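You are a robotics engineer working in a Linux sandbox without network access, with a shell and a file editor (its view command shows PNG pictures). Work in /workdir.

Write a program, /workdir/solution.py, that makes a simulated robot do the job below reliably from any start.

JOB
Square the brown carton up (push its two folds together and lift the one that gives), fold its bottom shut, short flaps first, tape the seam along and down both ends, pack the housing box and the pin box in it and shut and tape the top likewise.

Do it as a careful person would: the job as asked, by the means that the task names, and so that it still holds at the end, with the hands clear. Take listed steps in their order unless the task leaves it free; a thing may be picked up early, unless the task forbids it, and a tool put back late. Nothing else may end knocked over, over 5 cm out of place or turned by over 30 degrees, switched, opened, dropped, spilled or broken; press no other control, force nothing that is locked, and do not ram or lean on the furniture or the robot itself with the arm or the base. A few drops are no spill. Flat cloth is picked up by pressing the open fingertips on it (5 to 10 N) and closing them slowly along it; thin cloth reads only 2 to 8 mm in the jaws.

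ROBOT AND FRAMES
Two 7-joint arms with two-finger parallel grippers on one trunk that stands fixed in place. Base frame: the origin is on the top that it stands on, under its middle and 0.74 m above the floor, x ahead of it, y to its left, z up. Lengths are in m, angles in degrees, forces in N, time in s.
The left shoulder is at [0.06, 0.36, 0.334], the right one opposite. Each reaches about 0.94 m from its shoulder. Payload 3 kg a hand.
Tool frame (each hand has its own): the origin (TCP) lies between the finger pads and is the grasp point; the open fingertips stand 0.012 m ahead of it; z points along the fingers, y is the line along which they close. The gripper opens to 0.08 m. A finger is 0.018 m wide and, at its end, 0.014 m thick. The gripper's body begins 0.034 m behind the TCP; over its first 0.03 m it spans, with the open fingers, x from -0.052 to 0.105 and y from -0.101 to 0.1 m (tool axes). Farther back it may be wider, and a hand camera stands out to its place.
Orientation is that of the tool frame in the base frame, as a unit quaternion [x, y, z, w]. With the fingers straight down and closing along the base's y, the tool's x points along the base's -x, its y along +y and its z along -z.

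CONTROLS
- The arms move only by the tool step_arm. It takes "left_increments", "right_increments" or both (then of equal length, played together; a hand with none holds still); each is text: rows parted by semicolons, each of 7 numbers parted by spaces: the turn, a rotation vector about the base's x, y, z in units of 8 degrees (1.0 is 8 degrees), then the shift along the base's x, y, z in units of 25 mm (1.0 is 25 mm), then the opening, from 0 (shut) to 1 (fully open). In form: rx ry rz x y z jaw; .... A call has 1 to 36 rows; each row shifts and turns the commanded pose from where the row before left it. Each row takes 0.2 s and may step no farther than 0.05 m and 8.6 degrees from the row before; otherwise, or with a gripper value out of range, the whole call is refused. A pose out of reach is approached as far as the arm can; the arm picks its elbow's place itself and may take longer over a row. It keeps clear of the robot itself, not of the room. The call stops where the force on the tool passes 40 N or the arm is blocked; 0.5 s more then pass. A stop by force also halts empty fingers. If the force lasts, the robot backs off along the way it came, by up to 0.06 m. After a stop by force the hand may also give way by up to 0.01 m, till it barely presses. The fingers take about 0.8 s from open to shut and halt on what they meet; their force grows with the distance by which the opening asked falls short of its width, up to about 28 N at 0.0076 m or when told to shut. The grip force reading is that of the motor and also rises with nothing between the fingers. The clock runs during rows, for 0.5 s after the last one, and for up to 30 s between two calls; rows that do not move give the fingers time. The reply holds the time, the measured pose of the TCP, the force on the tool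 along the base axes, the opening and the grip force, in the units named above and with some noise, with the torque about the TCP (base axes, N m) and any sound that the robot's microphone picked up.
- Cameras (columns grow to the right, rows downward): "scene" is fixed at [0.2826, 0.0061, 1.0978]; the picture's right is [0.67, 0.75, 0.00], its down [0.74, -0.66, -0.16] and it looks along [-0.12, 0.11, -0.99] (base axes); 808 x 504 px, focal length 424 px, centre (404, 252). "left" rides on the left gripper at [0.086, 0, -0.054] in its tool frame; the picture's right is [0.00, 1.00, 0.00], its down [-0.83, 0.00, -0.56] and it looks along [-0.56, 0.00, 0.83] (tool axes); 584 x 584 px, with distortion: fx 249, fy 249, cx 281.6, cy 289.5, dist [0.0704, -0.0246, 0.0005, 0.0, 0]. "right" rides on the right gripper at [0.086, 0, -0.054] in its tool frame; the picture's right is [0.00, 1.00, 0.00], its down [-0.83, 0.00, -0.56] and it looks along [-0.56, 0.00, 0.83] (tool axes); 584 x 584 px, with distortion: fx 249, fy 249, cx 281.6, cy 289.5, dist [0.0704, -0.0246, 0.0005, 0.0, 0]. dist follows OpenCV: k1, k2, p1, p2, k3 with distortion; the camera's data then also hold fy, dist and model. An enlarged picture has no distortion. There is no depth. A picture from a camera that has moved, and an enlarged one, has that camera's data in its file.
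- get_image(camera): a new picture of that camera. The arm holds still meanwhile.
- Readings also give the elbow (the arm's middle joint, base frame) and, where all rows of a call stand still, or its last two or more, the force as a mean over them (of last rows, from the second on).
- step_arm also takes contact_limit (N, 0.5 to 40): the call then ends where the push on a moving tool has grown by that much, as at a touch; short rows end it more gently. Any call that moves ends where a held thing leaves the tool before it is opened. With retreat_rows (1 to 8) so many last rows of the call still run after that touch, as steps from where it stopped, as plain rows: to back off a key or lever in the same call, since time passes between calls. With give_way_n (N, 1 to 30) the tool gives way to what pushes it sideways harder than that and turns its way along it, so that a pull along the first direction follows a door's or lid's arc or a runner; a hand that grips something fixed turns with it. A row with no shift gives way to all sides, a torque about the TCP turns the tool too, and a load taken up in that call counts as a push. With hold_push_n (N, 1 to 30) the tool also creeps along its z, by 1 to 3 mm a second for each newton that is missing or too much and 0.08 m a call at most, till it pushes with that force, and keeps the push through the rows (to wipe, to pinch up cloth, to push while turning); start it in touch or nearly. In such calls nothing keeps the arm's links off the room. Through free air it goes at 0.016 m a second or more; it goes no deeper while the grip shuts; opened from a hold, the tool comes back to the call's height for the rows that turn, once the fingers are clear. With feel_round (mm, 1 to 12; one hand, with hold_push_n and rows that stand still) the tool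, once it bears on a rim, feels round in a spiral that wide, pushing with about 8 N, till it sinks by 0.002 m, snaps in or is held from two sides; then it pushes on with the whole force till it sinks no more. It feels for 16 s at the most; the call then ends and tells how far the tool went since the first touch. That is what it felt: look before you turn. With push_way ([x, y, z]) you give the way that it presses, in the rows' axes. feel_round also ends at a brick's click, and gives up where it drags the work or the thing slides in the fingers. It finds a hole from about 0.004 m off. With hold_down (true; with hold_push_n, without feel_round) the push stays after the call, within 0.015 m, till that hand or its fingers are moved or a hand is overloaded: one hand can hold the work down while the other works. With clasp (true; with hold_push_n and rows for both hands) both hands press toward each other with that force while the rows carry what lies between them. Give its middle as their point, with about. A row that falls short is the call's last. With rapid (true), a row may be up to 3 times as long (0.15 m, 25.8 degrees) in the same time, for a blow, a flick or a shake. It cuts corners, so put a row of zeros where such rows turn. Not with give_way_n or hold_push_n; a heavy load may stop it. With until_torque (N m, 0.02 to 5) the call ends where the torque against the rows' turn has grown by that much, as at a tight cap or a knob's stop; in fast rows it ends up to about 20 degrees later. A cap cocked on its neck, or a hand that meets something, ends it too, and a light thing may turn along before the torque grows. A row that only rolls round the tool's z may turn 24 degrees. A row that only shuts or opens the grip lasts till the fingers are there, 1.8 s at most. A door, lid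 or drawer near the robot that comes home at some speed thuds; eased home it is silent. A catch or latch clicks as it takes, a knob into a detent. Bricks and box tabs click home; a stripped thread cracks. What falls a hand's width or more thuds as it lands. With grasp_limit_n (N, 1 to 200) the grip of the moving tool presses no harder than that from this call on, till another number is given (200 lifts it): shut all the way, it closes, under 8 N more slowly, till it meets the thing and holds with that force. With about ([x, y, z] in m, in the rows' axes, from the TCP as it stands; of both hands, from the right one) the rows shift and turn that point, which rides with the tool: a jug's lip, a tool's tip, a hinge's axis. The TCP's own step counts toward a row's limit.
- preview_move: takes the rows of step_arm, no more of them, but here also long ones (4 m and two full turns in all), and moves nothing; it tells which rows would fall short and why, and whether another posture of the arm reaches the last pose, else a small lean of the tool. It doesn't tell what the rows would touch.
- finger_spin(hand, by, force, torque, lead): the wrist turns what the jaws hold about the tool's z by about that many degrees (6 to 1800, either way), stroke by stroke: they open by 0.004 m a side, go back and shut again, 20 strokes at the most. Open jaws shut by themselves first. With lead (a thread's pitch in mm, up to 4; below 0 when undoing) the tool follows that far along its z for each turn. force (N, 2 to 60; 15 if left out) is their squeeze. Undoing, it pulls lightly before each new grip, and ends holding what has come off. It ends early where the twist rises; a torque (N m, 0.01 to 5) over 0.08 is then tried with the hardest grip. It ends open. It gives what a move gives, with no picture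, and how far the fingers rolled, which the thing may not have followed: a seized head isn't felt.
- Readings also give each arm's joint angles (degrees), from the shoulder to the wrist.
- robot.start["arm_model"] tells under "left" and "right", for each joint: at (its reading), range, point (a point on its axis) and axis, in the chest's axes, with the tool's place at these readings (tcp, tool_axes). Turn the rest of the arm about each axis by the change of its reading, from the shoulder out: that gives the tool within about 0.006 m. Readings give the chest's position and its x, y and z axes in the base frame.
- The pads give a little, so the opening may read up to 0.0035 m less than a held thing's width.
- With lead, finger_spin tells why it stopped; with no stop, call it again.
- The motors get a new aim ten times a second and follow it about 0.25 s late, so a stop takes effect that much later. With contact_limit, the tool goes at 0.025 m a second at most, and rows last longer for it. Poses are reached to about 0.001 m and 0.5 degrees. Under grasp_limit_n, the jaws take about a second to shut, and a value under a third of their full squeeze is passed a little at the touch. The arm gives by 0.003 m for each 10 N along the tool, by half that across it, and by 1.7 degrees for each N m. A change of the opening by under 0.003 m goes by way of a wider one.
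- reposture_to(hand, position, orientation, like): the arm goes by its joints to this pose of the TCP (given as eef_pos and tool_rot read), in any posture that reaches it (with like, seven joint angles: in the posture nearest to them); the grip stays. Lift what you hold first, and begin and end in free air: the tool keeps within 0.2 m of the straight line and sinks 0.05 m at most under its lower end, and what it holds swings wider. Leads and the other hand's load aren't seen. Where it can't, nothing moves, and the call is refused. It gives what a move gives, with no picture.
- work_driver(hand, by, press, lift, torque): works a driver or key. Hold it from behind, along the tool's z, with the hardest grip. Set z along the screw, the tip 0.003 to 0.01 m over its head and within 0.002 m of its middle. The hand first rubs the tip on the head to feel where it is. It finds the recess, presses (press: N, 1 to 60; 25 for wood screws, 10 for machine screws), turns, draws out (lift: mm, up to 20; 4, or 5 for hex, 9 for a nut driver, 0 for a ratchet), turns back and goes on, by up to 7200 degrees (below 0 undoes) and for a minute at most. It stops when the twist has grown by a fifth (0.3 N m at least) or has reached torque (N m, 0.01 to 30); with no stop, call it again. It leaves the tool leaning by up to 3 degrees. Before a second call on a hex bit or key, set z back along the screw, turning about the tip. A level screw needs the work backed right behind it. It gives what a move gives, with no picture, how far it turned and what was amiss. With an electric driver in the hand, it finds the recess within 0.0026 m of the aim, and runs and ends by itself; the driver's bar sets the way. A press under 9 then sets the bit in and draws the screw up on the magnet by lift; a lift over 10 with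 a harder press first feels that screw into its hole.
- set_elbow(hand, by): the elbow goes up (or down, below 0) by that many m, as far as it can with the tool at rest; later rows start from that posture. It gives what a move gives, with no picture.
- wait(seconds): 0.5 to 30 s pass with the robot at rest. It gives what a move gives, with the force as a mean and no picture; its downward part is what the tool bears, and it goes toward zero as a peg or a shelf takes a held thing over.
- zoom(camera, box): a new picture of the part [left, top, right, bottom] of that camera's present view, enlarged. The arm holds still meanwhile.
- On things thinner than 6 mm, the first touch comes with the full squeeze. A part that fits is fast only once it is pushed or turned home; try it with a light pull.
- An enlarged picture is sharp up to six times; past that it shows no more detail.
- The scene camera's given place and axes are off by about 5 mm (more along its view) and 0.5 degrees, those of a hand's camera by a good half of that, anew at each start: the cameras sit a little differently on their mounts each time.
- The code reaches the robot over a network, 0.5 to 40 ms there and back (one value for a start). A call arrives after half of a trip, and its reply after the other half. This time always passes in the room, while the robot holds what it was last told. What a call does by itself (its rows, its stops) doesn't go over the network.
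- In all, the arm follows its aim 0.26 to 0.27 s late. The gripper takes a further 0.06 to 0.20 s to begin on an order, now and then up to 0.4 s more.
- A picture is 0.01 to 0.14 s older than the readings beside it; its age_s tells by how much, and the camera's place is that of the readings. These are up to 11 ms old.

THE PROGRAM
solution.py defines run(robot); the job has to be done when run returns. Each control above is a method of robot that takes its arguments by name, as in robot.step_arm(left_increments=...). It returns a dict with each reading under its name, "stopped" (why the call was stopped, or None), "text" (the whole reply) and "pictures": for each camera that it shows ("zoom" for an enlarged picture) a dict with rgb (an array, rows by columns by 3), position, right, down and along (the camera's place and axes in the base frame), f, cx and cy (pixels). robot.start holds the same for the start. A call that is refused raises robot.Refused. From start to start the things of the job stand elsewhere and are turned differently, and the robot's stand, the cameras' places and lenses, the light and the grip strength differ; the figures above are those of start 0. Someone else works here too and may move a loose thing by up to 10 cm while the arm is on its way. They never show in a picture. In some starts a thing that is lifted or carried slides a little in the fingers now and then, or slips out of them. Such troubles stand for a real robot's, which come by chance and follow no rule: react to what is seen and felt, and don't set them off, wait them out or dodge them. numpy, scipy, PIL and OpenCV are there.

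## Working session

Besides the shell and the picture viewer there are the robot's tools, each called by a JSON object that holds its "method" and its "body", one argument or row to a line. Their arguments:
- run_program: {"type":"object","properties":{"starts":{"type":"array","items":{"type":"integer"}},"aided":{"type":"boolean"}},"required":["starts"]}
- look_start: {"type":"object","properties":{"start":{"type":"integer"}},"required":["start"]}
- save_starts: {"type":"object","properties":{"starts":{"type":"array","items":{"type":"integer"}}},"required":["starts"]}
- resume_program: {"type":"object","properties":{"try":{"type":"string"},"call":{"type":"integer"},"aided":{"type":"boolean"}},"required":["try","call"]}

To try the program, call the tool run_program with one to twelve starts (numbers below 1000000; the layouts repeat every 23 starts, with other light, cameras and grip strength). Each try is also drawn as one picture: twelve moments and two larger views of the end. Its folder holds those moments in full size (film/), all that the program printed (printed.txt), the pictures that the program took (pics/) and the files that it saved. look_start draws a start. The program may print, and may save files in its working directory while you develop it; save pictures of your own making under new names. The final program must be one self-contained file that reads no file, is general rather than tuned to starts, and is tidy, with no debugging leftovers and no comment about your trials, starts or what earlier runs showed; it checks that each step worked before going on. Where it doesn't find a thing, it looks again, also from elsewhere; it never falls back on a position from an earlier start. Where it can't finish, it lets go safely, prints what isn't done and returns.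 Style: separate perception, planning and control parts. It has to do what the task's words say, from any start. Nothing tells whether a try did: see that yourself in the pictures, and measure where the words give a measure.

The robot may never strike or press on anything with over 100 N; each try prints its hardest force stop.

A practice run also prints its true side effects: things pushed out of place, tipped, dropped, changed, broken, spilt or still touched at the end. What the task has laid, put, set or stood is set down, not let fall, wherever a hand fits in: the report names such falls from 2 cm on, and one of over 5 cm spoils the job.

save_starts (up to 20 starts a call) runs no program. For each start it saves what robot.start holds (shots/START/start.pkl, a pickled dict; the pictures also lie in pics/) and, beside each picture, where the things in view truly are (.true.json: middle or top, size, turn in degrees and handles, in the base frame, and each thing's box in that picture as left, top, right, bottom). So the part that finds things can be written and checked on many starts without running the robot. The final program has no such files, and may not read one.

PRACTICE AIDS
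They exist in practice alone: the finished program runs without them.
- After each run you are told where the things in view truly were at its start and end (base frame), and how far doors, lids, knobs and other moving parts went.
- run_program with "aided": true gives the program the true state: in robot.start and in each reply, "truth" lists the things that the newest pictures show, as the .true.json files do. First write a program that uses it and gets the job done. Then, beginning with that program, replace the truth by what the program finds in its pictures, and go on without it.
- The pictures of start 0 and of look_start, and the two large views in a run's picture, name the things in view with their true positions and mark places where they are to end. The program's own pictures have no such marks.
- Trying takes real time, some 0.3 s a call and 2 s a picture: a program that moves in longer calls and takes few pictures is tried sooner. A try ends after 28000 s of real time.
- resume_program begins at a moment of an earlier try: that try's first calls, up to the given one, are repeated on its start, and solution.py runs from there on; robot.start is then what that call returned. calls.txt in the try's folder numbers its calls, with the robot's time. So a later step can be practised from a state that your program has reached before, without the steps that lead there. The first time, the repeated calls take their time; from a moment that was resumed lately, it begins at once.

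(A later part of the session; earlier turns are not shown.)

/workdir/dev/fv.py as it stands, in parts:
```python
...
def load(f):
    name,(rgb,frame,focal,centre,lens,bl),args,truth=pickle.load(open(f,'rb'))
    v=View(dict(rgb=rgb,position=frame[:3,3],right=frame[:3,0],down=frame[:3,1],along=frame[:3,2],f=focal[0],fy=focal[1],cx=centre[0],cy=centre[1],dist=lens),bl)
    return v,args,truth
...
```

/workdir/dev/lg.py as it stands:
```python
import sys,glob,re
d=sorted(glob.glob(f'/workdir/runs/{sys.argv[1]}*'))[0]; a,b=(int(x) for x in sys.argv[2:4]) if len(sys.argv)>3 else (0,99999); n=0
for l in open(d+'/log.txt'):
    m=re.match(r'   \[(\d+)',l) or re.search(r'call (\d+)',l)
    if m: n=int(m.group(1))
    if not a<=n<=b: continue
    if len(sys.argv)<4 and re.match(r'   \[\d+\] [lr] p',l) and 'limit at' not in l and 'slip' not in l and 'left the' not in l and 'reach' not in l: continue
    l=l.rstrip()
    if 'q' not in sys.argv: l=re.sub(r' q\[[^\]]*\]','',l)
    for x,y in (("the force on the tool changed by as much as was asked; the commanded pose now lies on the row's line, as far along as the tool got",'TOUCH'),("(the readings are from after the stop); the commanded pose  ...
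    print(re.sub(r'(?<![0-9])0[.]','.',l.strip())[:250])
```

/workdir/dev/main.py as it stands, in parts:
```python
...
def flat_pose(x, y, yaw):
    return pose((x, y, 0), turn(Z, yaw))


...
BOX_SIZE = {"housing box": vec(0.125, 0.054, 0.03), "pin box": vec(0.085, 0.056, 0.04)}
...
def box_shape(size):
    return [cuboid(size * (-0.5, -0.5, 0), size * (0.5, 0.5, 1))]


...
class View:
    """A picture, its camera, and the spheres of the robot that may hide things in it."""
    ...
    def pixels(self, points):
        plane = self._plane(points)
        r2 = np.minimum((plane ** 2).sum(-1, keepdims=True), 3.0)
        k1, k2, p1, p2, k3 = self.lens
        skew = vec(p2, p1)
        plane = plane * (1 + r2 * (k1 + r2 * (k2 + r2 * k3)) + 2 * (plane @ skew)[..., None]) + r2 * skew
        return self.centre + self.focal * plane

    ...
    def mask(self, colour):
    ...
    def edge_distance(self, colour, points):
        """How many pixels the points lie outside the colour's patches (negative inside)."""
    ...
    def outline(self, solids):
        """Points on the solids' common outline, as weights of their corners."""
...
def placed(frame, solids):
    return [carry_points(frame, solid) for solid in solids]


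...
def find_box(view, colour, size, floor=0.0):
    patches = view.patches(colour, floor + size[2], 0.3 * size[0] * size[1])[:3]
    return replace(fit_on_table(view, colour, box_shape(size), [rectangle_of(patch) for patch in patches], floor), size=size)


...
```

```bash
cd /workdir; cat src/e_ways.py; cat dev/drive.py
```

```text
# ======================================================================================
# Planning: the ways of the tool
# ======================================================================================

OFF_CENTRE = 0.026                       # the hand with its camera is centred this far from the tool
HOVER = 0.016                            # from this height on, a held thing is lowered by feel
CREASE_JAWS = 0.07
TAIL = 0.047                             # the tape runs this far down the ends
LAST_SLOPE = 141                         # of the gun on the last wall: its blade just clears that


def hand_down(place, camera_side):
    return pose(place, axes(-Z, camera_side))


def raised(tool, height):
    return moved(tool, Z * height)


def box_ways(frame, size, goal, height, narrow=False):
    """Ways to take a box by its long sides and set it on a goal: look, grip, lift, bring, lower, leave.

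    Where it is `narrow`, it is the hand with its camera that is centred on the goal. Deep down
    there, the box is set on one edge, so that the wrist stays over the flaps.
    """
    ways, grip = [], hand_down((0.04 - size[0] / 2, 0, size[2] - 0.006), X)
    tilts = (8, -8) if narrow and goal[2, 3] < 0.02 else (0,)
    for flip, goal_flip, tilt in itertools.product((0, 180), (0, 180), tilts):
        pick, tilted = frame @ flat_pose(0, 0, flip) @ grip, pose(Z * size[1] / 2 * sin(abs(tilt)), turn(X, tilt))
        put = goal @ tilted @ flat_pose(0, 0, goal_flip) @ (hand_down((-OFF_CENTRE, 0, grip[2, 3]), X) if narrow else grip)
        over = raised(put, height - goal[2, 3])
        ways.append([raised(pick, 0.14), pick, raised(pick, height), over, put, raised(over, 0.03)])
    return ways


def drag_way(press, frames, lift=0.07):
    """The tool comes down on a thing at `press` (in the thing's frame) and takes it through the frames."""
    tools = [frame @ press for frame in frames]
    return [raised(tools[0], lift), *tools, raised(tools[-1], lift)]


def align_ways(arm, side, frames):
    """One of two shut hands on the flat carton. They take it through the frames and don't turn themselves."""
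    spots = [carry_points(frame, vec(0.04, arm * 0.15 - side * 0.03, 0))[:2] for frame in frames]
    return [drag_way(press_pose(0, 0, 3 * BOARD, yaw), [pose((*spot, 0)) for spot in spots]) for yaw in (90, 270)]


def slid(opening):
    """The tube is slid toward the middle of the table while its far fold rises."""
    return Y * 0.06 * np.clip((opening - 30) / 50, 0, 1)


def stop_pose(opening, squeeze):
    """The hand that backs the near fold, in the frame of a tube whose far fold is on the left.

    It draws back as the wall beside it rises, till its body bears on that wall.
    """
    height = 0.014 + 0.03 * np.clip((opening - 55) / 30, 0, 1)
    back = FINGER_HALF_WIDTH
    if opening > 30:
        back = max(back, 0.052 + (BOARD - (height + 0.03) * cos(opening)) / sin(opening))
    return hand_down(vec(0.02, -LENGTH / 2 - back + squeeze, height) + slid(opening), -Y)


def lift_pose(opening, squeeze):
    """The shut hand that lifts the far fold, in the same frame. It swings round as the fold rises."""
    lean, swing = 33, 80 * np.clip((opening - 15) / 65, 0, 1)
    to_wrist = X * cos(swing) - Y * sin(swing)
    rotation = axes(-to_wrist * sin(lean) - Z * cos(lean), -to_wrist)
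    y, z = tube_section(opening)[2] + (BOARD * sin(opening) - squeeze - 0.002 * cos(opening), 0.002)
    beside = 0.012 * cos(swing) + FINGER_HALF_WIDTH / cos(lean) * sin(swing)
    place = vec(0.046 - 0.014 * cos(swing) + 0.016 * sin(swing), y + beside, max(z, 0.0136))
    return pose(place - rotation[:, 2] * 0.004 + slid(opening), rotation)


def clasp_pose(arm, centre, roll, lean, lean_to=0, gap=0.0):
    """Shut fingertips on an end wall, opposite `centre` (a pose).

    The wrist leans off the wall's normal, forward (`lean_to` 0) or upward (90). At roll 0
    the camera is on top, and a positive roll brings the carton's front end up.
    """
    toward = vec(cos(lean_to), 0, sin(lean_to))
    rotation = turn(np.cross(toward, Y), lean) @ axes(Y, Z) @ turn(Z, -roll)
    normal = rotation[1]
    corner = (FINGER_HALF_WIDTH * abs(normal[0]) + FINGER_THICKNESS * abs(normal[1])) / normal[2]
    place = -Y * (LENGTH / 2 + BOARD + gap) - rotation[:, 2] * (FINGER_TIP + corner)
    return centre @ mirrored(pose(place, rotation), -arm)


def on_flap(radius, bend):
    """A point of a flap's outer face, in its hinge's frame."""
    return turn(X, -bend) @ vec(0, -BOARD, radius)


def edge_ways(carton, flap, bends):
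    """The shut fingertips ride on the flap's free edge and lead it round its hinge.

    The hand fits between the upright long flaps only lengthwise and beside their middle.
    """
    hinge = carton.frame @ carton.hinge(flap)
    if flap in SHORT_FLAPS:
        hands = [hand_down(-camera * OFF_CENTRE - Y * 0.005, camera) for camera in (X, -X)]
    else:
        hands = [hand_down(X * along - Y * 0.003, -Y) for along in (0, 0.04, -0.04)]
    lag = Y * 0.004 / 90 * (flap in LONG_FLAPS)
    return [[hinge @ moved(hand, on_flap(FLAP, bend) + Z * FINGER_TIP - lag * bend) for bend in bends] for hand in hands]


def crease_ways(carton, flap):
    """One open finger takes a sprung short flap down inside, while the other passes outside."""
    hinge = carton.frame @ carton.hinge(flap)
    points = [on_flap(0.062, bend) - Y * (CREASE_JAWS / 2 + FINGER_THICKNESS) for bend in range(40, 91, 10)]
    points += [on_flap(0.048, bend) - Y * CREASE_JAWS / 2 for bend in (102, 114, 126, 138)]
    return [[hinge @ hand_down(point - camera * OFF_CENTRE + Z * FINGER_TIP, camera) for point in points]
            for camera in (X, -X)]


def press_pose(x, y, top, yaw, lean=0, lean_to=Y):
    """Fingertips on a thing's top, the camera `yaw` from +y, the wrist leaning toward `lean_to`."""
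    rotation = turn(np.cross(Z, lean_to), lean) @ turn(Z, yaw) @ axes(-Z, Y)
    corner = np.abs(rotation[2, :2]) @ (FINGER_HALF_WIDTH, FINGER_THICKNESS)
    return pose(vec(x, y, top + corner) - rotation[:, 2] * FINGER_TIP, rotation)


def hold_spots():
    """Distance from the seam and height over the top of a spot near a long flap's edge, as that is shut."""
    spots = [on_flap(0.072, bend) for bend in np.linspace(SPRUNG, 90, 10)]
    return [(WIDTH / 2 - spot[1], spot[2] - BOARD) for spot in spots]


def hold_ways(carton):
    """Open fingers astride the seam take a spot of each long flap down. The spots lie `stagger` before and behind y.

    With its camera underneath (0), the hand can't lean as far as with the camera on top.
    """
    ways = []
    hands = [(0, 0, 0), (0, 0, 180), (0.007, 15, 0), (0.007, 15, 180), (0.007, 25, 0), (0.016, 25, 0), (0.016, 30, 180)]
    for (stagger, lean, camera), y in itertools.product(hands, (-0.025, -0.05, -0.075)):
        skews = [(np.degrees(np.arctan2(stagger, aside)), height) for aside, height in hold_spots()]
        way = [carton.frame @ press_pose(0, y, carton.top + height, skew + camera, lean, turn(Z, skew) @ Y) for skew, height in skews]
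        ways.append([raised(way[-1], 0.09), raised(way[0], 0.02), *way])
    return ways


def backstop_ways(carton):
    """Open fingers come down from high up on the taped end of the carton, behind the gun."""
    presses = [carton.frame @ press_pose(x, y, carton.top, yaw, lean, -X) for x, y in ((-0.04, 0.04), (-0.015, 0.07))
               for yaw, lean in ((0, 0), (180, 0), (90, 20), (270, 20), (270, 30))]
    return [[moved(press, start), press] for press in presses for start in ((0, 0, 0.2), (-0.035, 0, 0.2), (0, -0.05, 0.2))]


def gun_grip(twist=0):
    """The tool in the gun's frame, next to the roll. The camera's mount lies on the handle, so the gun cannot tip.

    A hard push can still `twist` the handle between the fingers.
    """
    return pose((-0.034, -0.015, -0.009), turn(Z, twist) @ axes(turn(Y, -13) @ -Z, -X))


def gun_way(frame):
    """Down to the lying gun's handle."""
    pick = raised(frame, GUN_HALF_THICKNESS) @ gun_grip()
    return [raised(pick, 0.052), pick]


def gun_pose(y, z, slope):
    """The upright gun in the carton's frame: its roller at (y, z), its handle `slope` up from +y."""
    rotation = axes(X, -Y * cos(slope) - Z * sin(slope))
    return pose(vec(0, y, z) - rotation @ ROLLER, rotation)


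def tape_legs(carton, grip, last_slope=LAST_SLOPE):
    """The tool's way for each leg of a run of tape, from the +y end to the -y end."""
    def leg(*stations):
        stations = np.array(stations, float) + (0, carton.top, 0)
        fine = [stations[0]]
        for start, end in zip(stations, stations[1:]):
            fine += list(np.linspace(start, end, int(abs(end[2] - start[2]) / 3) + 2)[1:])
        return [carton.frame @ gun_pose(*station) @ grip for station in fine]

    edge, r = LENGTH / 2 + BOARD, ROLLER_RADIUS
    wall = edge + r
    stiffer = (0, 0.0022, 0.003, 0.0022, 0)      # the wrist gives less while the roller is right under it
    return {"near": leg((wall + 0.02, -TAIL, 47), (wall + 0.008, -TAIL, 47)),
            "up": leg((wall, -TAIL, 47), (wall, -0.02, 47), (wall, 0, 54)),
            "over": leg((wall, 0, 54), (wall, r, 57), (edge + 0.004, r + 0.006, 60), (edge - 0.003, r + 0.006, 62)),
            "lock": leg((edge - 0.003, r, 62), (edge - 0.03, r, 66)),
            "along": leg(*np.linspace((edge - 0.03, r, 66), (0.02 - edge, r, 136), 5) + np.outer(stiffer, Y)),
            "end": leg((0.02 - edge, r, 136), (0.007 - edge, r, 137)),
            "round": leg((0.007 - edge, r, 137), (-edge, r + 0.005, 138), (-wall, r, 140), (-wall - 0.004, -0.01, LAST_SLOPE)),
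            "down": leg((-wall, -0.01, last_slope), (-wall, -TAIL, last_slope)),
            "cut": leg((-wall, -TAIL, last_slope), (-wall, -TAIL, last_slope - 8), (-wall - 0.004, -TAIL, last_slope - 16)),
            "away": leg((-wall - 0.004, -TAIL, last_slope - 16), (-wall - 0.025, -TAIL + 0.01, last_slope - 16))}


def gun_load(grip):
    return np.c_[carry_points(np.linalg.inv(grip), GUN_SPHERES[:, :3]), GUN_SPHERES[:, 3]]


@dataclass
class TapePlan:
    gun: Option
    holder: Option
    backstop: Option

    @property
    def score(self):
        scores = [min(option.score, 1) for option in (self.gun, self.holder, self.backstop)]
        return min(scores) + 0.05 * np.mean(scores)


def plan_taping(room, arm, carton, grip):
    """Postures for the gun's arm, and for the other one as it holds the carton at each end, or None."""
    legs = tape_legs(carton, grip)
    room = Room({**room.joints, -arm: REST}, {arm: gun_load(grip), -arm: NO_LOAD},
                {**room.blocks, CARTON: [Block.around(*board) for board in carton.shut.boards()]})
    way = sum(legs.values(), [])
    counts = np.cumsum([len(subdivide(leg, *FINE)) - 1 for leg in legs.values()])
    locked, at_end = (counts[list(legs).index(name)] for name in ("lock", "along"))

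    guns = [gun for gun in options(room, arm, way, (CARTON,), spacing=4) if gun.score > 0]
    if not guns:
        return None
    holders, backstops = ([option for way in ways for option in options(room, -arm, way, (CARTON,)) if option.score > 0]
                          for ways in (hold_ways(carton), backstop_ways(carton)))

    def beside(helpers, gun_path):
        def scores(joints):
            return np.minimum(room.with_arm(arm, gun_path[::-6]).clearance(-arm, joints, (CARTON,)) / 0.03, 1)

        at_work = np.minimum(scores(np.array([helper.path[-1] for helper in helpers])), [helper.score for helper in helpers])
        return max((replace(helpers[i], score=min(at_work[i], scores(np.linspace(*helpers[i].path[[0, -1]], 8)).min()))
                    for i in np.argsort(-at_work, kind="stable")[:40]), key=lambda helper: helper.score)

    plans = [TapePlan(gun, beside(holders, gun.path[:locked + 3]), beside(backstops, gun.path[at_end:]))
             for gun in guns[:8] if holders and backstops]
    return max(plans, key=lambda plan: plan.score, default=None)
"""dev harness: logs, pickles the job at each stage, resumes."""
import sys,pickle,json,time,os,traceback,glob
sys.path.insert(0,'/workdir/dev')
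import numpy as np, main
from main import *
np.set_printoptions(precision=4,suppress=True,linewidth=200)
class Proxy:
    def __init__(s,robot,n0=0,verbose=False):
        s._r=robot; s.n=n0; s.start=robot.start; s.Refused=robot.Refused; s.truth=robot.start.get('truth'); s.verbose=verbose; s.t=robot.start['time_s']; s.pic=0
    def __getattr__(s,name):
        f=getattr(s._r,name)
        def call(**kw):
            try: r=f(**kw)
            except s.Refused as e:
                print(f'   [{s.n}] REFUSED {name} {str(e)[:60]}',*(refusal(kw) if name=='reposture_to' else ())); raise
            s.n+=1; s.t=r.get('time_s',s.t)
            if name in('get_image','zoom'):
                s.pic+=1
                if 'truth' in r: s.truth=r['truth']
                if kw.get('camera')=='scene': print(f'   [{s.n}|pic{s.pic}] scene',truth('carton'))
            extra=[l[:260] for l in r.get('text','').split('\n') if name in('step_arm','reposture_to','wait') and l and not l.startswith(('time_s','left_','right_','chest')) and 'so far' not in l and 'joints allow' not in l]
            if name=='step_arm' and (s.verbose or [e for e in extra if 'as much as' not in e]):
                hs=[h for h in('left','right') if h+'_increments' in kw or np.linalg.norm(r.get(h+'_contact_force',0))>8]
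                print(f'   [{s.n}]',*[f"{h[0]} p{np.round(r[h+'_eef_pos'],4).tolist()} F{r[h+'_contact_force']} o{r[h+'_opening']}{' T%s'%r[h+'_wrist_torque'][0] if r[h+'_grasp_force']>15 else ''}{' M%s'%np.round(r[h+'_mean force'],1).tolist() if h+'_mean force' in r else ''}{' g%.0f'%r[h+'_grasp_force'] if r[h+'_grasp_force']>15 else ''} q{np.round(r[h+'_joint angles']).astype(int).tolist()}" for h in hs],{k:v for k,v in kw.items() if 'incr' not in k and k!='push_way'} or '',*extra)
            elif name=='reposture_to' and (hs:=[h for h in('left','right') if np.linalg.norm(r.get(h+'_contact_force',0))>8]): print(f'   [{s.n}]',*[f"{h[0]} p{np.round(r[h+'_eef_pos'],4).tolist()} F{r[h+'_contact_force']} rp" for h in hs],*extra)
            elif extra and name!='step_arm': print(f'   [{s.n}] {name}',*extra)
            if PEEK[0] and name=='step_arm' and JOB[0].holds_gun() and abs(JOB[0].rig.tool(JOB[0].side)[1,3])<0.4: peek(s,r)
            return r
        return call
PEEK=[False]
def peek(s,r):
    job=JOB[0]; job.rig._note(r); T={}
    for c in('scene',ARM_NAME[-job.side]):
        q=s._r.get_image(camera=c); s.n+=1; T.update({t['name']:t for t in q['truth']})
    G=job.rig.tool(job.side)@np.linalg.inv(gun_grip())
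    pickle.dump((G,T,job.carton),open(f'peek_{s.n:04d}.pkl','wb'))
P=None; QUIET=[False]; JOB=[None]
def refusal(kw):
    import sc
    job=JOB[0]; arm=1 if kw['hand']=='left' else -1; a=job.room.joints[arm]; b=np.array(kw['like']); o=Option(0,None,np.linspace(a,b,10))
    return kw['hand'],a.round().astype(int).tolist(),b.round().astype(int).tolist(),sc.parts(job.room,arm,o),sc.who(job.room,arm,o)
def short(n): return n.replace('brown carton','C').replace(' bottom flap','B').replace(' top flap','T').replace(' wall','W').replace('left','l').replace('right','r').replace('front','f').replace('back','k').replace(' ','')
def truth(*keys):
    if keys==('carton',):
        T={short(t['name']):t for t in P.truth or [] if 'carton' in t['name']}
        W=[np.array(T[k]['centre']) for k in('ClW','CrW','CfW','CkW') if k in T]
        return ' '.join(f"{k[1:]}:"+(f"{t['now']:.0f}" if 'now' in t else f"{t.get('centre',t.get('top'))},{t.get('yaw')}") for k,t in sorted(T.items()))
    return ' '.join(f"{short(t['name'])}:"+(f"{t['now']:.0f}" if 'now' in t else f"{t.get('centre',t.get('top'))},{t.get('yaw')}"+(f",t{t['tilt']}" if t.get('tilt') else '')) for t in sorted(P.truth or [],key=lambda t:t['name']) if any(k in t['name'] for k in keys))
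def spy(name,keys):
    f=getattr(main,name)
    def g(*a,**k):
        r=f(*a,**k); m=r[-1] if isinstance(r,tuple) else r
        if name in('fit_tube','fit_carton'):
            v=a[0]; pickle.dump((name,(v.rgb,v.frame,v.focal,v.centre,v.lens,v.blockers),a[1:],P.truth),open(f'fit_{P.n:04d}.pkl','wb'))
        if QUIET[0]: return r
        if name=='find_box': keys[:]=[{'blue':'housing','green':'pin box'}[a[1]]]
        print(f'   [{P.n}|pic{P.pic}] {name}',(f'{m.values.round(3).tolist()} a{m.agreement:.2f} v{m.visible:.2f}' if isinstance(m,Match) else f'{m.x:.4f} {m.y:.4f} {m.yaw:.2f}' if isinstance(m,Carton) else m),'|',truth(*keys)); return r
    setattr(main,name,g)
def spies():
    for n,k in (('find_box',['box']),('find_gun',['gun']),('find_flat_carton',['carton']),('fit_tube',['carton']),('fit_carton',['carton'])): spy(n,k)
    for n in('seam_taped','end_taped'): spy(n,[])
    rk=main.ranked
    def ranked(room,arm,found):
        r=rk(room,arm,found)
        if not r or r[0].score<0.5: print(f'   [{P.n}] plan {ARM_NAME[arm]}',f'{r[0].score:.2f} {r[0].path[0].round().astype(int).tolist()}' if r else f'NONE best {max([o.score for o in found],default=-9):.2f}')
        return r
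    main.ranked=ranked
def run(robot,resume=None,until=None,verbose=False,extra=None,once=True):
    global P
    spies()
    if resume:
        k,n,job=pickle.load(open(f'/workdir/runs/{resume[0]}/state_{resume[1]}.pkl','rb')); P=Proxy(robot,n,verbose); job.rig.robot=P; patch(job)
    else: k=0; P=Proxy(robot,0,verbose); job=Job(P)
    steps=job.steps(); JOB[0]=job
    try:
        for i in range(k,len(steps)+1):
            job.rig.robot=None; pickle.dump((i,P.n,job),open(f'state_{i}.pkl','wb')); job.rig.robot=P
            if i==len(steps) or i==until: print(f'== reached {i} call {P.n} t {P.t:.0f}'); break
            print(f'== {i} {steps[i][0]} call {P.n} t {P.t:.0f}'); QUIET[0]=i==0
            if once: steps[i][1]()
            elif not job.attempt(*steps[i]): print('GAVE UP'); break
        if extra: extra(job,P)
    except Exception:
        print('FAILED',''.join(traceback.format_exc().splitlines(True)[-9:]))
def patch(job):
    job.rig.sounds=[]; job.rig.__dict__.setdefault('corrections',{})
def job_at(robot,tr,stage,n=0,verbose=False):
    global P
    spies()
    k,_,job=pickle.load(open(f'/workdir/runs/{tr}/state_{stage}.pkl','rb')); P=Proxy(robot,n,verbose); job.rig.robot=P; patch(job); job.rig._note(robot.start); JOB[0]=job
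    return job
def quiet(robot,**k):
    out=sys.stdout; t=time.time()
    with open('log.txt','w',buffering=1) as f:
        sys.stdout=f
        try: run(robot,**{'once':False,**k})
        finally: sys.stdout=out
    L=open('log.txt').read().split('\n'); print(*[l[:170] for l in L if l.startswith(('While','GAVE','FAILED','== reached','main.','Not done')) or 'Error' in l][-12:],f'real {time.time()-t:.0f}s',sep='\n')
```

```bash
cd /workdir; cp -r src src_ctx16; python3 dev/lg.py 100_start62 35 110 | cut -c1-220 | head -90
```

```text
== 1 set the boxes aside call 35 t 60
[36] l p[.2536,-.0429,.3003] F[.1,-.2,1.2] o.076 M[-.3,-.0,-.1]
[36] plan left .44 [-2,10,75,144,-17,35,-179]
[38|pic9] find_box [.068,-.168,74.209] a.83 v.97 |
[38|pic9] find_box [.068,-.168,74.209] a.83 v.97 |
[38|pic9] find_box [.075,-.168,78.057] a.46 v.96 |
[38|pic9] find_box [.095,-.172,73.828] a.45 v.95 |
[38|pic9] find_box [.183,-.11,93.681] a.93 v1.00 |
[38] plan left .44 [-2,11,75,143,-19,36,-178]
[39] l p[.1799,-.0865,.0792] F[-.2,.1,-.1] o.076
[40] l p[.1818,-.0884,.0239] F[-.3,-.7,-.2] o.076 {lim: 6}
[41] l p[.1817,-.0886,.0239] F[-.2,-.3,-.2] o.0525 T-.02 M[.0,.1,.3] g24
[42] l p[.2276,-.2669,.0394] F[-.1,-.2,-1.5] o.0525 T.03 g25
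[43] l p[.2276,-.2672,.0239] F[.0,.5,.8] o.0525 T-.02 g24 {lim: 2.5} stopped in row 10 (left hand): TOUCH
[44] l p[.2277,-.2672,.0239] F[.3,.3,-.7] o.0638 M[.0,-.0,.1]
[45] l p[.2264,-.2678,.0987] F[-.7,-.1,.1] o.0638
[50|pic10] find_box [.0,.0,.0] a.00 v.00 |
[50|pic10] find_box [.0,.0,.0] a.00 v.00 |
[50|pic10] find_box [.0,.0,.0] a.00 v.00 |
[50|pic10] find_box [.0,.0,.0] a.00 v.00 |
[50|pic10] find_box [.076,-.167,73.553] a.63 v1.00 |
[50|pic10] find_box [.076,-.167,73.553] a.63 v1.00 |
[50|pic10] find_box [.081,-.168,73.16] a.44 v1.00 |
[50|pic10] find_box [.085,-.14,73.408] a.64 v1.00 |
[50] plan left NONE best -9.00
[52|pic11] find_box [.218,-.306,90.23] a.74 v.38 |
[52|pic11] find_box [.218,-.306,90.23] a.74 v.38 |
[52|pic11] find_box [.252,-.256,.119] a.97 v.25 |
[52|pic11] find_box [.192,-.16,180.616] a.18 v.33 |
[52|pic11] find_box [.087,-.144,71.101] a.53 v1.00 |
[52|pic11] find_box [.075,-.167,73.265] a.93 v1.00 |
[52] plan left NONE best -9.00
[54|pic12] find_box [.0,.0,.0] a.00 v.00 |
[54|pic12] find_box [.0,.0,.0] a.00 v.00 |
[54|pic12] find_box [.0,.0,.0] a.00 v.00 |
[54|pic12] find_box [.0,.0,.0] a.00 v.00 |
[54|pic12] find_box [.076,-.167,73.622] a.61 v1.00 |
[54|pic12] find_box [.076,-.167,73.622] a.61 v1.00 |
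[54|pic12] find_box [.082,-.168,72.946] a.51 v1.00 |
[54|pic12] find_box [.088,-.14,73.377] a.67 v1.00 |
[54] plan left NONE best -9.00
[56|pic13] find_box [.253,-.271,179.603] a1.00 v.26 |
[56|pic13] find_box [.253,-.271,179.603] a1.00 v.26 |
[56|pic13] find_box [.252,-.256,179.38] a1.00 v.24 |
[56|pic13] find_box [.192,-.159,181.481] a.17 v.32 |
[56|pic13] find_box [.086,-.144,68.779] a.50 v1.00 |
[56|pic13] find_box [.075,-.167,73.351] a.91 v1.00 |
[56] plan left NONE best -9.00
[58|pic14] find_box [.0,.0,.0] a.00 v.00 |
[58|pic14] find_box [.0,.0,.0] a.00 v.00 |
[58|pic14] find_box [.0,.0,.0] a.00 v.00 |
[58|pic14] find_box [.0,.0,.0] a.00 v.00 |
[58|pic14] find_box [.076,-.167,73.566] a.67 v1.00 |
[58|pic14] find_box [.076,-.167,73.566] a.67 v1.00 |
[58|pic14] find_box [.082,-.168,72.985] a.50 v1.00 |
[58|pic14] find_box [.088,-.14,73.401] a.67 v1.00 |
[58] plan left NONE best -9.00
While trying to set the boxes aside: the pin box is out of reach.
[59] l p[.0832,-.1662,.1277] F[-1.1,-.7,-.3] o.0757 M[.1,-.2,-.2]
[60] l p[.0827,-.1664,.3073] F[.0,.3,-.6] o.0757
[61] r p[.4118,-.36,.7899] F[.2,1.0,.7] o.0801 M[-.0,-.1,.1]
[67|pic15] find_box [.253,-.269,179.965] a.81 v.27 |
[67|pic15] find_box [.253,-.269,179.965] a.81 v.27 |
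[67|pic15] find_box [.22,-.217,70.71] a.17 v.36 |
[67|pic15] find_box [.179,-.14,204.345] a.29 v.41 |
[67|pic15] find_box [.088,-.145,72.434] a.50 v1.00 |
[67|pic15] find_box [.075,-.167,73.39] a.93 v1.00 |
[67] plan left NONE best -9.00
[69|pic16] find_box [.0,.0,.0] a.00 v.00 |
[69|pic16] find_box [.0,.0,.0] a.00 v.00 |
[69|pic16] find_box [.0,.0,.0] a.00 v.00 |
[69|pic16] find_box [.0,.0,.0] a.00 v.00 |
[69|pic16] find_box [.076,-.167,73.629] a.62 v1.00 |
[69|pic16] find_box [.076,-.167,73.629] a.62 v1.00 |
[69|pic16] find_box [.082,-.168,72.869] a.50 v1.00 |
[69|pic16] find_box [.088,-.14,73.41] a.67 v1.00 |
[69] plan left NONE best -9.00
[71|pic17] find_box [.252,-.269,179.614] a.81 v.27 |
[71|pic17] find_box [.252,-.269,179.614] a.81 v.27 |
[71|pic17] find_box [.188,-.234,207.1] a.26 v.45 |
[71|pic17] find_box [.18,-.139,206.953] a.30 v.40 |
[71|pic17] find_box [.088,-.144,72.438] a.50 v1.00 |
[71|pic17] find_box [.075,-.167,73.215] a.93 v1.00 |
[71] plan left NONE best -9.00
[73|pic18] find_box [.0,.0,.0] a.00 v.00 |
[73|pic18] find_box [.0,.0,.0] a.00 v.00 |
[73|pic18] find_box [.0,.0,.0] a.00 v.00 |
[73|pic18] find_box [.0,.0,.0] a.00 v.00 |
[73|pic18] find_box [.076,-.167,73.514] a.61 v1.00 |
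[73|pic18] find_box [.076,-.167,73.514] a.61 v1.00 |
```

```bash
cd /workdir; python3 dev/sheet.py 100_62 10,11,12,13 -c 4 -h 420; ls runs/100_start62/pics | head -30
```

```text
['/workdir/runs/100_start62'] 1
000_left.json
000_left.png
000_right.json
000_right.png
000_scene.json
000_scene.png
007_left.json
007_left.png
013_left.json
013_left.png
016_right.json
016_right.png
022_right.json
022_right.png
031_right.json
031_right.png
034_right.json
034_right.png
041_left.json
041_left.png
044_left.json
044_left.png
047_left.json
047_left.png
065_left.json
065_left.png
067_left.json
067_left.png
069_left.json
069_left.png
```

```bash
cd /workdir; ls runs/100_start62/pics/*.png | sed -n 13,22p; python3 dev/sheet.py 100_62 65,67 -c 2 -h 584
```

```text
runs/100_start62/pics/065_left.png
runs/100_start62/pics/067_left.png
runs/100_start62/pics/069_left.png
runs/100_start62/pics/072_left.png
runs/100_start62/pics/074_left.png
runs/100_start62/pics/085_left.png
runs/100_start62/pics/087_left.png
runs/100_start62/pics/090_left.png
runs/100_start62/pics/092_left.png
runs/100_start62/pics/094_left.png
['/workdir/runs/100_start62'] 2
```

View /workdir/view/a.png

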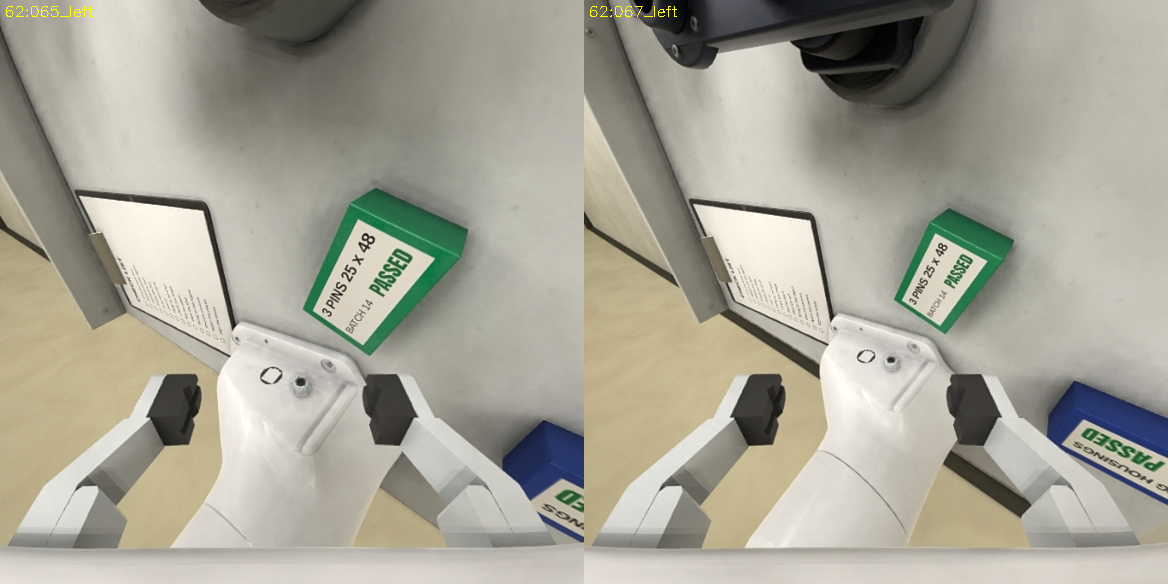

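```bash
cd /workdir; python3 - <<'E'
import json,glob
for s in range(0,25):
    S=set()
    for f in glob.glob(f'shots/{s}/pics/*.true.json'):
        T=json.load(open(f)); T=T if isinstance(T,list) else T.get('things',T)
        for t in T:
            if t['name'] in('pin box','housing box'): S.add((t['name'],tuple(t.get('size',()))))
    print(s,sorted(S))
E
cat > dev/t62.py <<'E'
import sys,json,pickle; sys.path.insert(0,'/workdir/dev')
from main import *
import main
from PIL import Image
k,n,job=pickle.load(open('/workdir/runs/100_start62/state_1.pkl','rb'))
print(job.rig.corrections)
out=[]
for nm in ('065','067'):
    p=json.load(open(f'/workdir/runs/100_start62/pics/{nm}_left.json')); p['rgb']=np.array(Image.open(f'/workdir/runs/100_start62/pics/{nm}_left.png').convert('RGB'))
    v=View(p,np.array([[5,5,5,0.01]]),job.rig.corrections[1])
    m=find_box(v,'green',BOX_SIZE['pin box']); print(m)
    img=v.rgb.copy(); img[v.mask('green')>0]=img[v.mask('green')>0]//2+np.array([100,0,100],np.uint8)
    sol=placed(flat_pose(*m.values),box_shape(m.size)); pts=v.outline(sol)@np.vstack(sol)
    print(v.edge_distance('green',pts).round(1))
    img=cv2.resize(img,None,fx=3,fy=3)
    for q in v.pixels(pts): cv2.circle(img,tuple(int(3*a+1) for a in q),2,(255,255,0),-1)
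    out.append(img[500:1150,850:1450])
Image.fromarray(np.hstack(out)).save('/workdir/view/a.png')
E
python3 dev/t62.py
```

```text
0 [('housing box', (0.125, 0.054, 0.03)), ('pin box', (0.085, 0.056, 0.04))]
1 [('housing box', (0.125, 0.054, 0.03)), ('pin box', (0.085, 0.056, 0.04))]
2 [('housing box', (0.125, 0.054, 0.03)), ('pin box', (0.085, 0.056, 0.04))]
3 [('housing box', (0.125, 0.054, 0.03)), ('pin box', (0.085, 0.056, 0.04))]
4 [('housing box', (0.125, 0.054, 0.03)), ('pin box', (0.085, 0.056, 0.04))]
5 [('housing box', (0.125, 0.054, 0.03)), ('pin box', (0.085, 0.056, 0.04))]
6 [('housing box', (0.125, 0.054, 0.03)), ('pin box', (0.085, 0.056, 0.04))]
7 [('housing box', (0.125, 0.054, 0.03)), ('pin box', (0.085, 0.056, 0.04))]
8 [('housing box', (0.125, 0.054, 0.03)), ('pin box', (0.085, 0.056, 0.04))]
9 [('housing box', (0.125, 0.054, 0.03)), ('pin box', (0.085, 0.056, 0.04))]
10 [('housing box', (0.125, 0.054, 0.03)), ('pin box', (0.085, 0.056, 0.04))]
11 [('housing box', (0.125, 0.054, 0.03)), ('pin box', (0.085, 0.056, 0.04))]
12 [('housing box', (0.125, 0.054, 0.03)), ('pin box', (0.085, 0.056, 0.04))]
13 [('housing box', (0.125, 0.054, 0.03)), ('pin box', (0.085, 0.056, 0.04))]
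14 [('housing box', (0.125, 0.054, 0.03)), ('pin box', (0.085, 0.056, 0.04))]
15 [('housing box', (0.125, 0.054, 0.03)), ('pin box', (0.085, 0.056, 0.04))]
16 [('housing box', (0.125, 0.054, 0.03)), ('pin box', (0.085, 0.056, 0.04))]
17 [('housing box', (0.125, 0.054, 0.03)), ('pin box', (0.085, 0.056, 0.04))]
18 [('housing box', (0.125, 0.054, 0.03)), ('pin box', (0.085, 0.056, 0.04))]
19 [('housing box', (0.125, 0.054, 0.03)), ('pin box', (0.085, 0.056, 0.04))]
20 [('housing box', (0.125, 0.054, 0.03)), ('pin box', (0.085, 0.056, 0.04))]
21 [('housing box', (0.125, 0.054, 0.03)), ('pin box', (0.085, 0.056, 0.04))]
22 [('housing box', (0.125, 0.054, 0.03)), ('pin box', (0.085, 0.056, 0.04))]
23 [('housing box', (0.125, 0.054, 0.03)), ('pin box', (0.085, 0.056, 0.04))]
24 [('housing box', (0.125, 0.054, 0.03)), ('pin box', (0.085, 0.056, 0.04))]
{-1: array([[ 9.99995811e-01,  7.80844800e-04, -2.78702062e-03,
        -1.09768194e-03],
       [-7.83529690e-04,  9.99999230e-01, -9.62393305e-04,
        -3.20285084e-04],
       [ 2.78626700e-03,  9.64572987e-04,  9.99995653e-01,
        -2.11046143e-04],
       [ 0.00000000e+00,  0.00000000e+00,  0.00000000e+00,
         1.00000000e+00]]), 1: array([[ 9.99999653e-01, -5.80042320e-04,  5.97685480e-04,
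         3.29757319e-04],
       [ 5.79298092e-04,  9.99999058e-01,  1.24460497e-03,
         4.13872538e-04],
       [-5.98406841e-04, -1.24425830e-03,  9.99999047e-01,
         2.80927940e-04],
       [ 0.00000000e+00,  0.00000000e+00,  0.00000000e+00,
         1.00000000e+00]])}
Match(values=array([ 0.07597187, -0.16665099, 73.55256252]), agreement=np.float64(0.631578947368421), visible=1.0, stray=np.float64(0.0), size=array([0.085, 0.056, 0.04 ]))
[ 1.6  0.8  0.7  0.5  0.5  0.  -0.4 -0.2 -0.6 -0.4 -0.6 -0.6 -0.4 -0.7
 -0.7 -0.4 -0.5 -0.7 -0.5 -0.3 -0.7 -0.6 -0.4 -0.2 -0.  -0.3 -0.3 -0.2
  0.   0.2  0.4 -1.8 -2.8 -2.9 -2.7 -2.8 -2.6 -2.8 -2.8 -2.7 -2.8 -2.6
 -2.7 -2.7 -2.6 -2.4 -2.3 -2.4 -2.9 -2.9 -3.  -3.  -3.2 -3.1 -3.1 -3.3
 -3.4 -3.4 -3.4 -3.4 -3.5 -3.5 -3.7 -3.5 -3.8 -3.7 -3.8 -3.8 -3.8 -3.6
 -2.2 -2.2 -2.3 -1.9 -1.5 -0.8  0.1 -0.1 -0.3 -0.2 -0.4 -0.3 -0.2 -0.3
 -0.1 -0.4 -0.2 -0.1 -0.2  0.  -0.1  0.1 -0.1  0.2  0.6]
Match(values=array([ 0.0752443 , -0.16665788, 73.26536433]), agreement=np.float64(0.9285714285714286), visible=1.0, stray=np.float64(0.0), size=array([0.085, 0.056, 0.04 ]))
[ 0.6  0.1 -0.1 -0.3 -0.5 -0.5 -0.6 -0.6 -0.6 -0.8 -0.7 -0.8 -0.9 -0.9
 -0.8 -0.7 -0.8 -0.5 -0.5 -0.7 -0.2  0.2 -1.1 -1.5 -1.5 -1.6 -1.6 -1.7
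 -1.7 -1.7 -1.8 -1.8 -1.8 -1.9 -1.6 -2.  -2.  -2.1 -2.2 -2.1 -2.4 -2.3
 -2.2 -2.5 -2.4 -2.7 -2.6 -2.9 -2.8 -2.9 -2.5 -1.8 -1.9 -1.8 -1.7 -0.9
  0.2 -0.1 -0.2 -0.2 -0.2 -0.2 -0.2 -0.2 -0.2 -0.4 -0.5 -0.5 -0.5  0.4]
```

View /workdir/view/a.png

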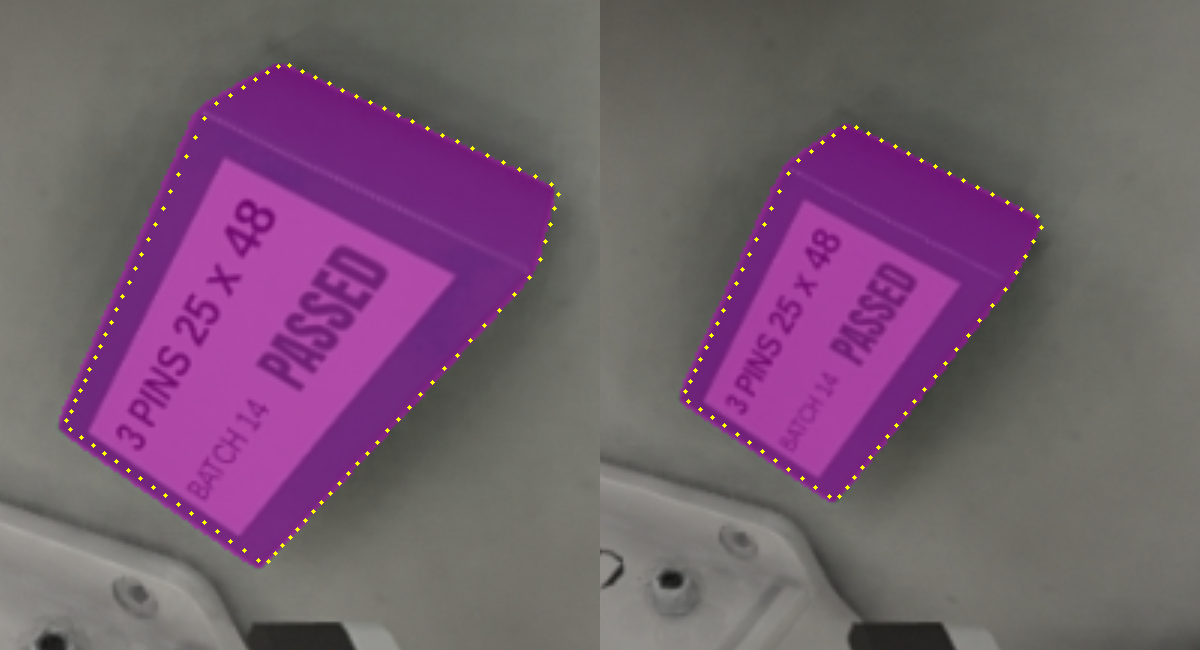

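```bash
cd /workdir; grep -n "== \|While" runs/100_start118/log.txt | cut -c1-160; grep -n "REFUSED" runs/100_start118/log.txt | cut -c1-400
```

```text
1:== 0 look the table over call 0 t 0
7:== 1 set the boxes aside call 33 t 56
50:== 2 square the carton up call 65 t 129
96:== 3 stand it bottom up call 144 t 298
106:== 4 fold the bottom's short flaps call 165 t 344
147:== 5 fold the bottom's long flaps call 216 t 455
163:== 6 tape the bottom call 245 t 516
209:While trying to tape the bottom: stopped in row 4 (right hand): the force on the tool passed its limit at 44 N (the readings are from after the stop); the c
304:== 7 turn the carton upright call 429 t 931
323:== 8 pack the boxes call 469 t 1012
357:== 9 fold the top's short flaps call 514 t 1114
398:== 10 fold the top's long flaps call 566 t 1229
414:== 11 tape the top call 595 t 1291
515:== reached 12 call 737 t 1606
199:   [290] REFUSED reposture_to it found no way there; nothing moved right [30, -24, -88, 130, 124, 2, -149] [69, -9, -100, 165, 153, -3, -189] jm:8.825 dex:0.023 base:0.029 self:0.015 tape gun:0.012 base:0.045@9/10 s25-1 self:0.015@9/10 s16-1 other:0.115@0/10 s0-20
202:   [292] REFUSED reposture_to it found no way there; nothing moved right [54, -8, -90, 158, 132, 3, -160] [69, -9, -100, 165, 153, -3, -189] jm:8.825 dex:0.023 base:0.029 self:0.015 tape gun:0.012 base:0.045@9/10 s25-1 self:0.015@9/10 s16-1 other:0.137@0/10 s0-20
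205:   [294] REFUSED reposture_to it found no way there; nothing moved right [56, -6, -83, 167, 137, 1, -166] [69, -9, -100, 165, 153, -3, -189] jm:7.400 dex:0.020 base:0.029 self:0.015 tape gun:0.012 base:0.045@9/10 s25-1 self:0.015@9/10 s16-1 other:0.139@0/10 s0-20
247:   [341] REFUSED reposture_to it found no way there; nothing moved right [27, -26, -138, 126, -153, -20, 91] [70, -12, -124, 164, -148, -3, 90] jm:9.699 dex:0.033 self:0.023 tape gun:0.012 base:0.052@9/10 s25-1 self:0.023@9/10 s16-1 other:0.137@0/10 s0-20
250:   [343] REFUSED reposture_to it found no way there; nothing moved right [57, -15, -130, 154, -141, -8, 80] [70, -12, -124, 164, -148, -3, 90] jm:9.699 dex:0.033 self:0.023 tape gun:0.012 base:0.052@9/10 s25-1 self:0.023@9/10 s16-1 other:0.164@0/10 s0-20
270:   [363] REFUSED reposture_to it found no way there; nothing moved left [33, -51, 42, 148, 73, 43, -29] [17, -94, 14, 143, 79, 63, -26] jm:5.000 dex:0.121 base:0.230@9/10 s7-8 self:0.199@0/10 s15-0 other:0.034@2/10 s24-11
315:   [449] REFUSED reposture_to it found no way there; nothing moved left [41, -27, -31, 150, 55, 104, -113] [27, -23, -47, 157, 82, 117, -158] jm:17.152 dex:0.097 base:0.206@6/10 s20-8 self:0.148@9/10 s15-1 other:0.398@0/10 s30-0
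462:   [657] REFUSED reposture_to it found no way there; nothing moved right [69, -12, -124, 165, -143, -2, 84] [56, 4, -86, 127, -98, 17, 83] jm:9.300 dex:0.022 self:0.025 base:0.050@0/10 s31-0 self:0.025@0/10 s16-1 other:0.149@9/10 s0-14
```

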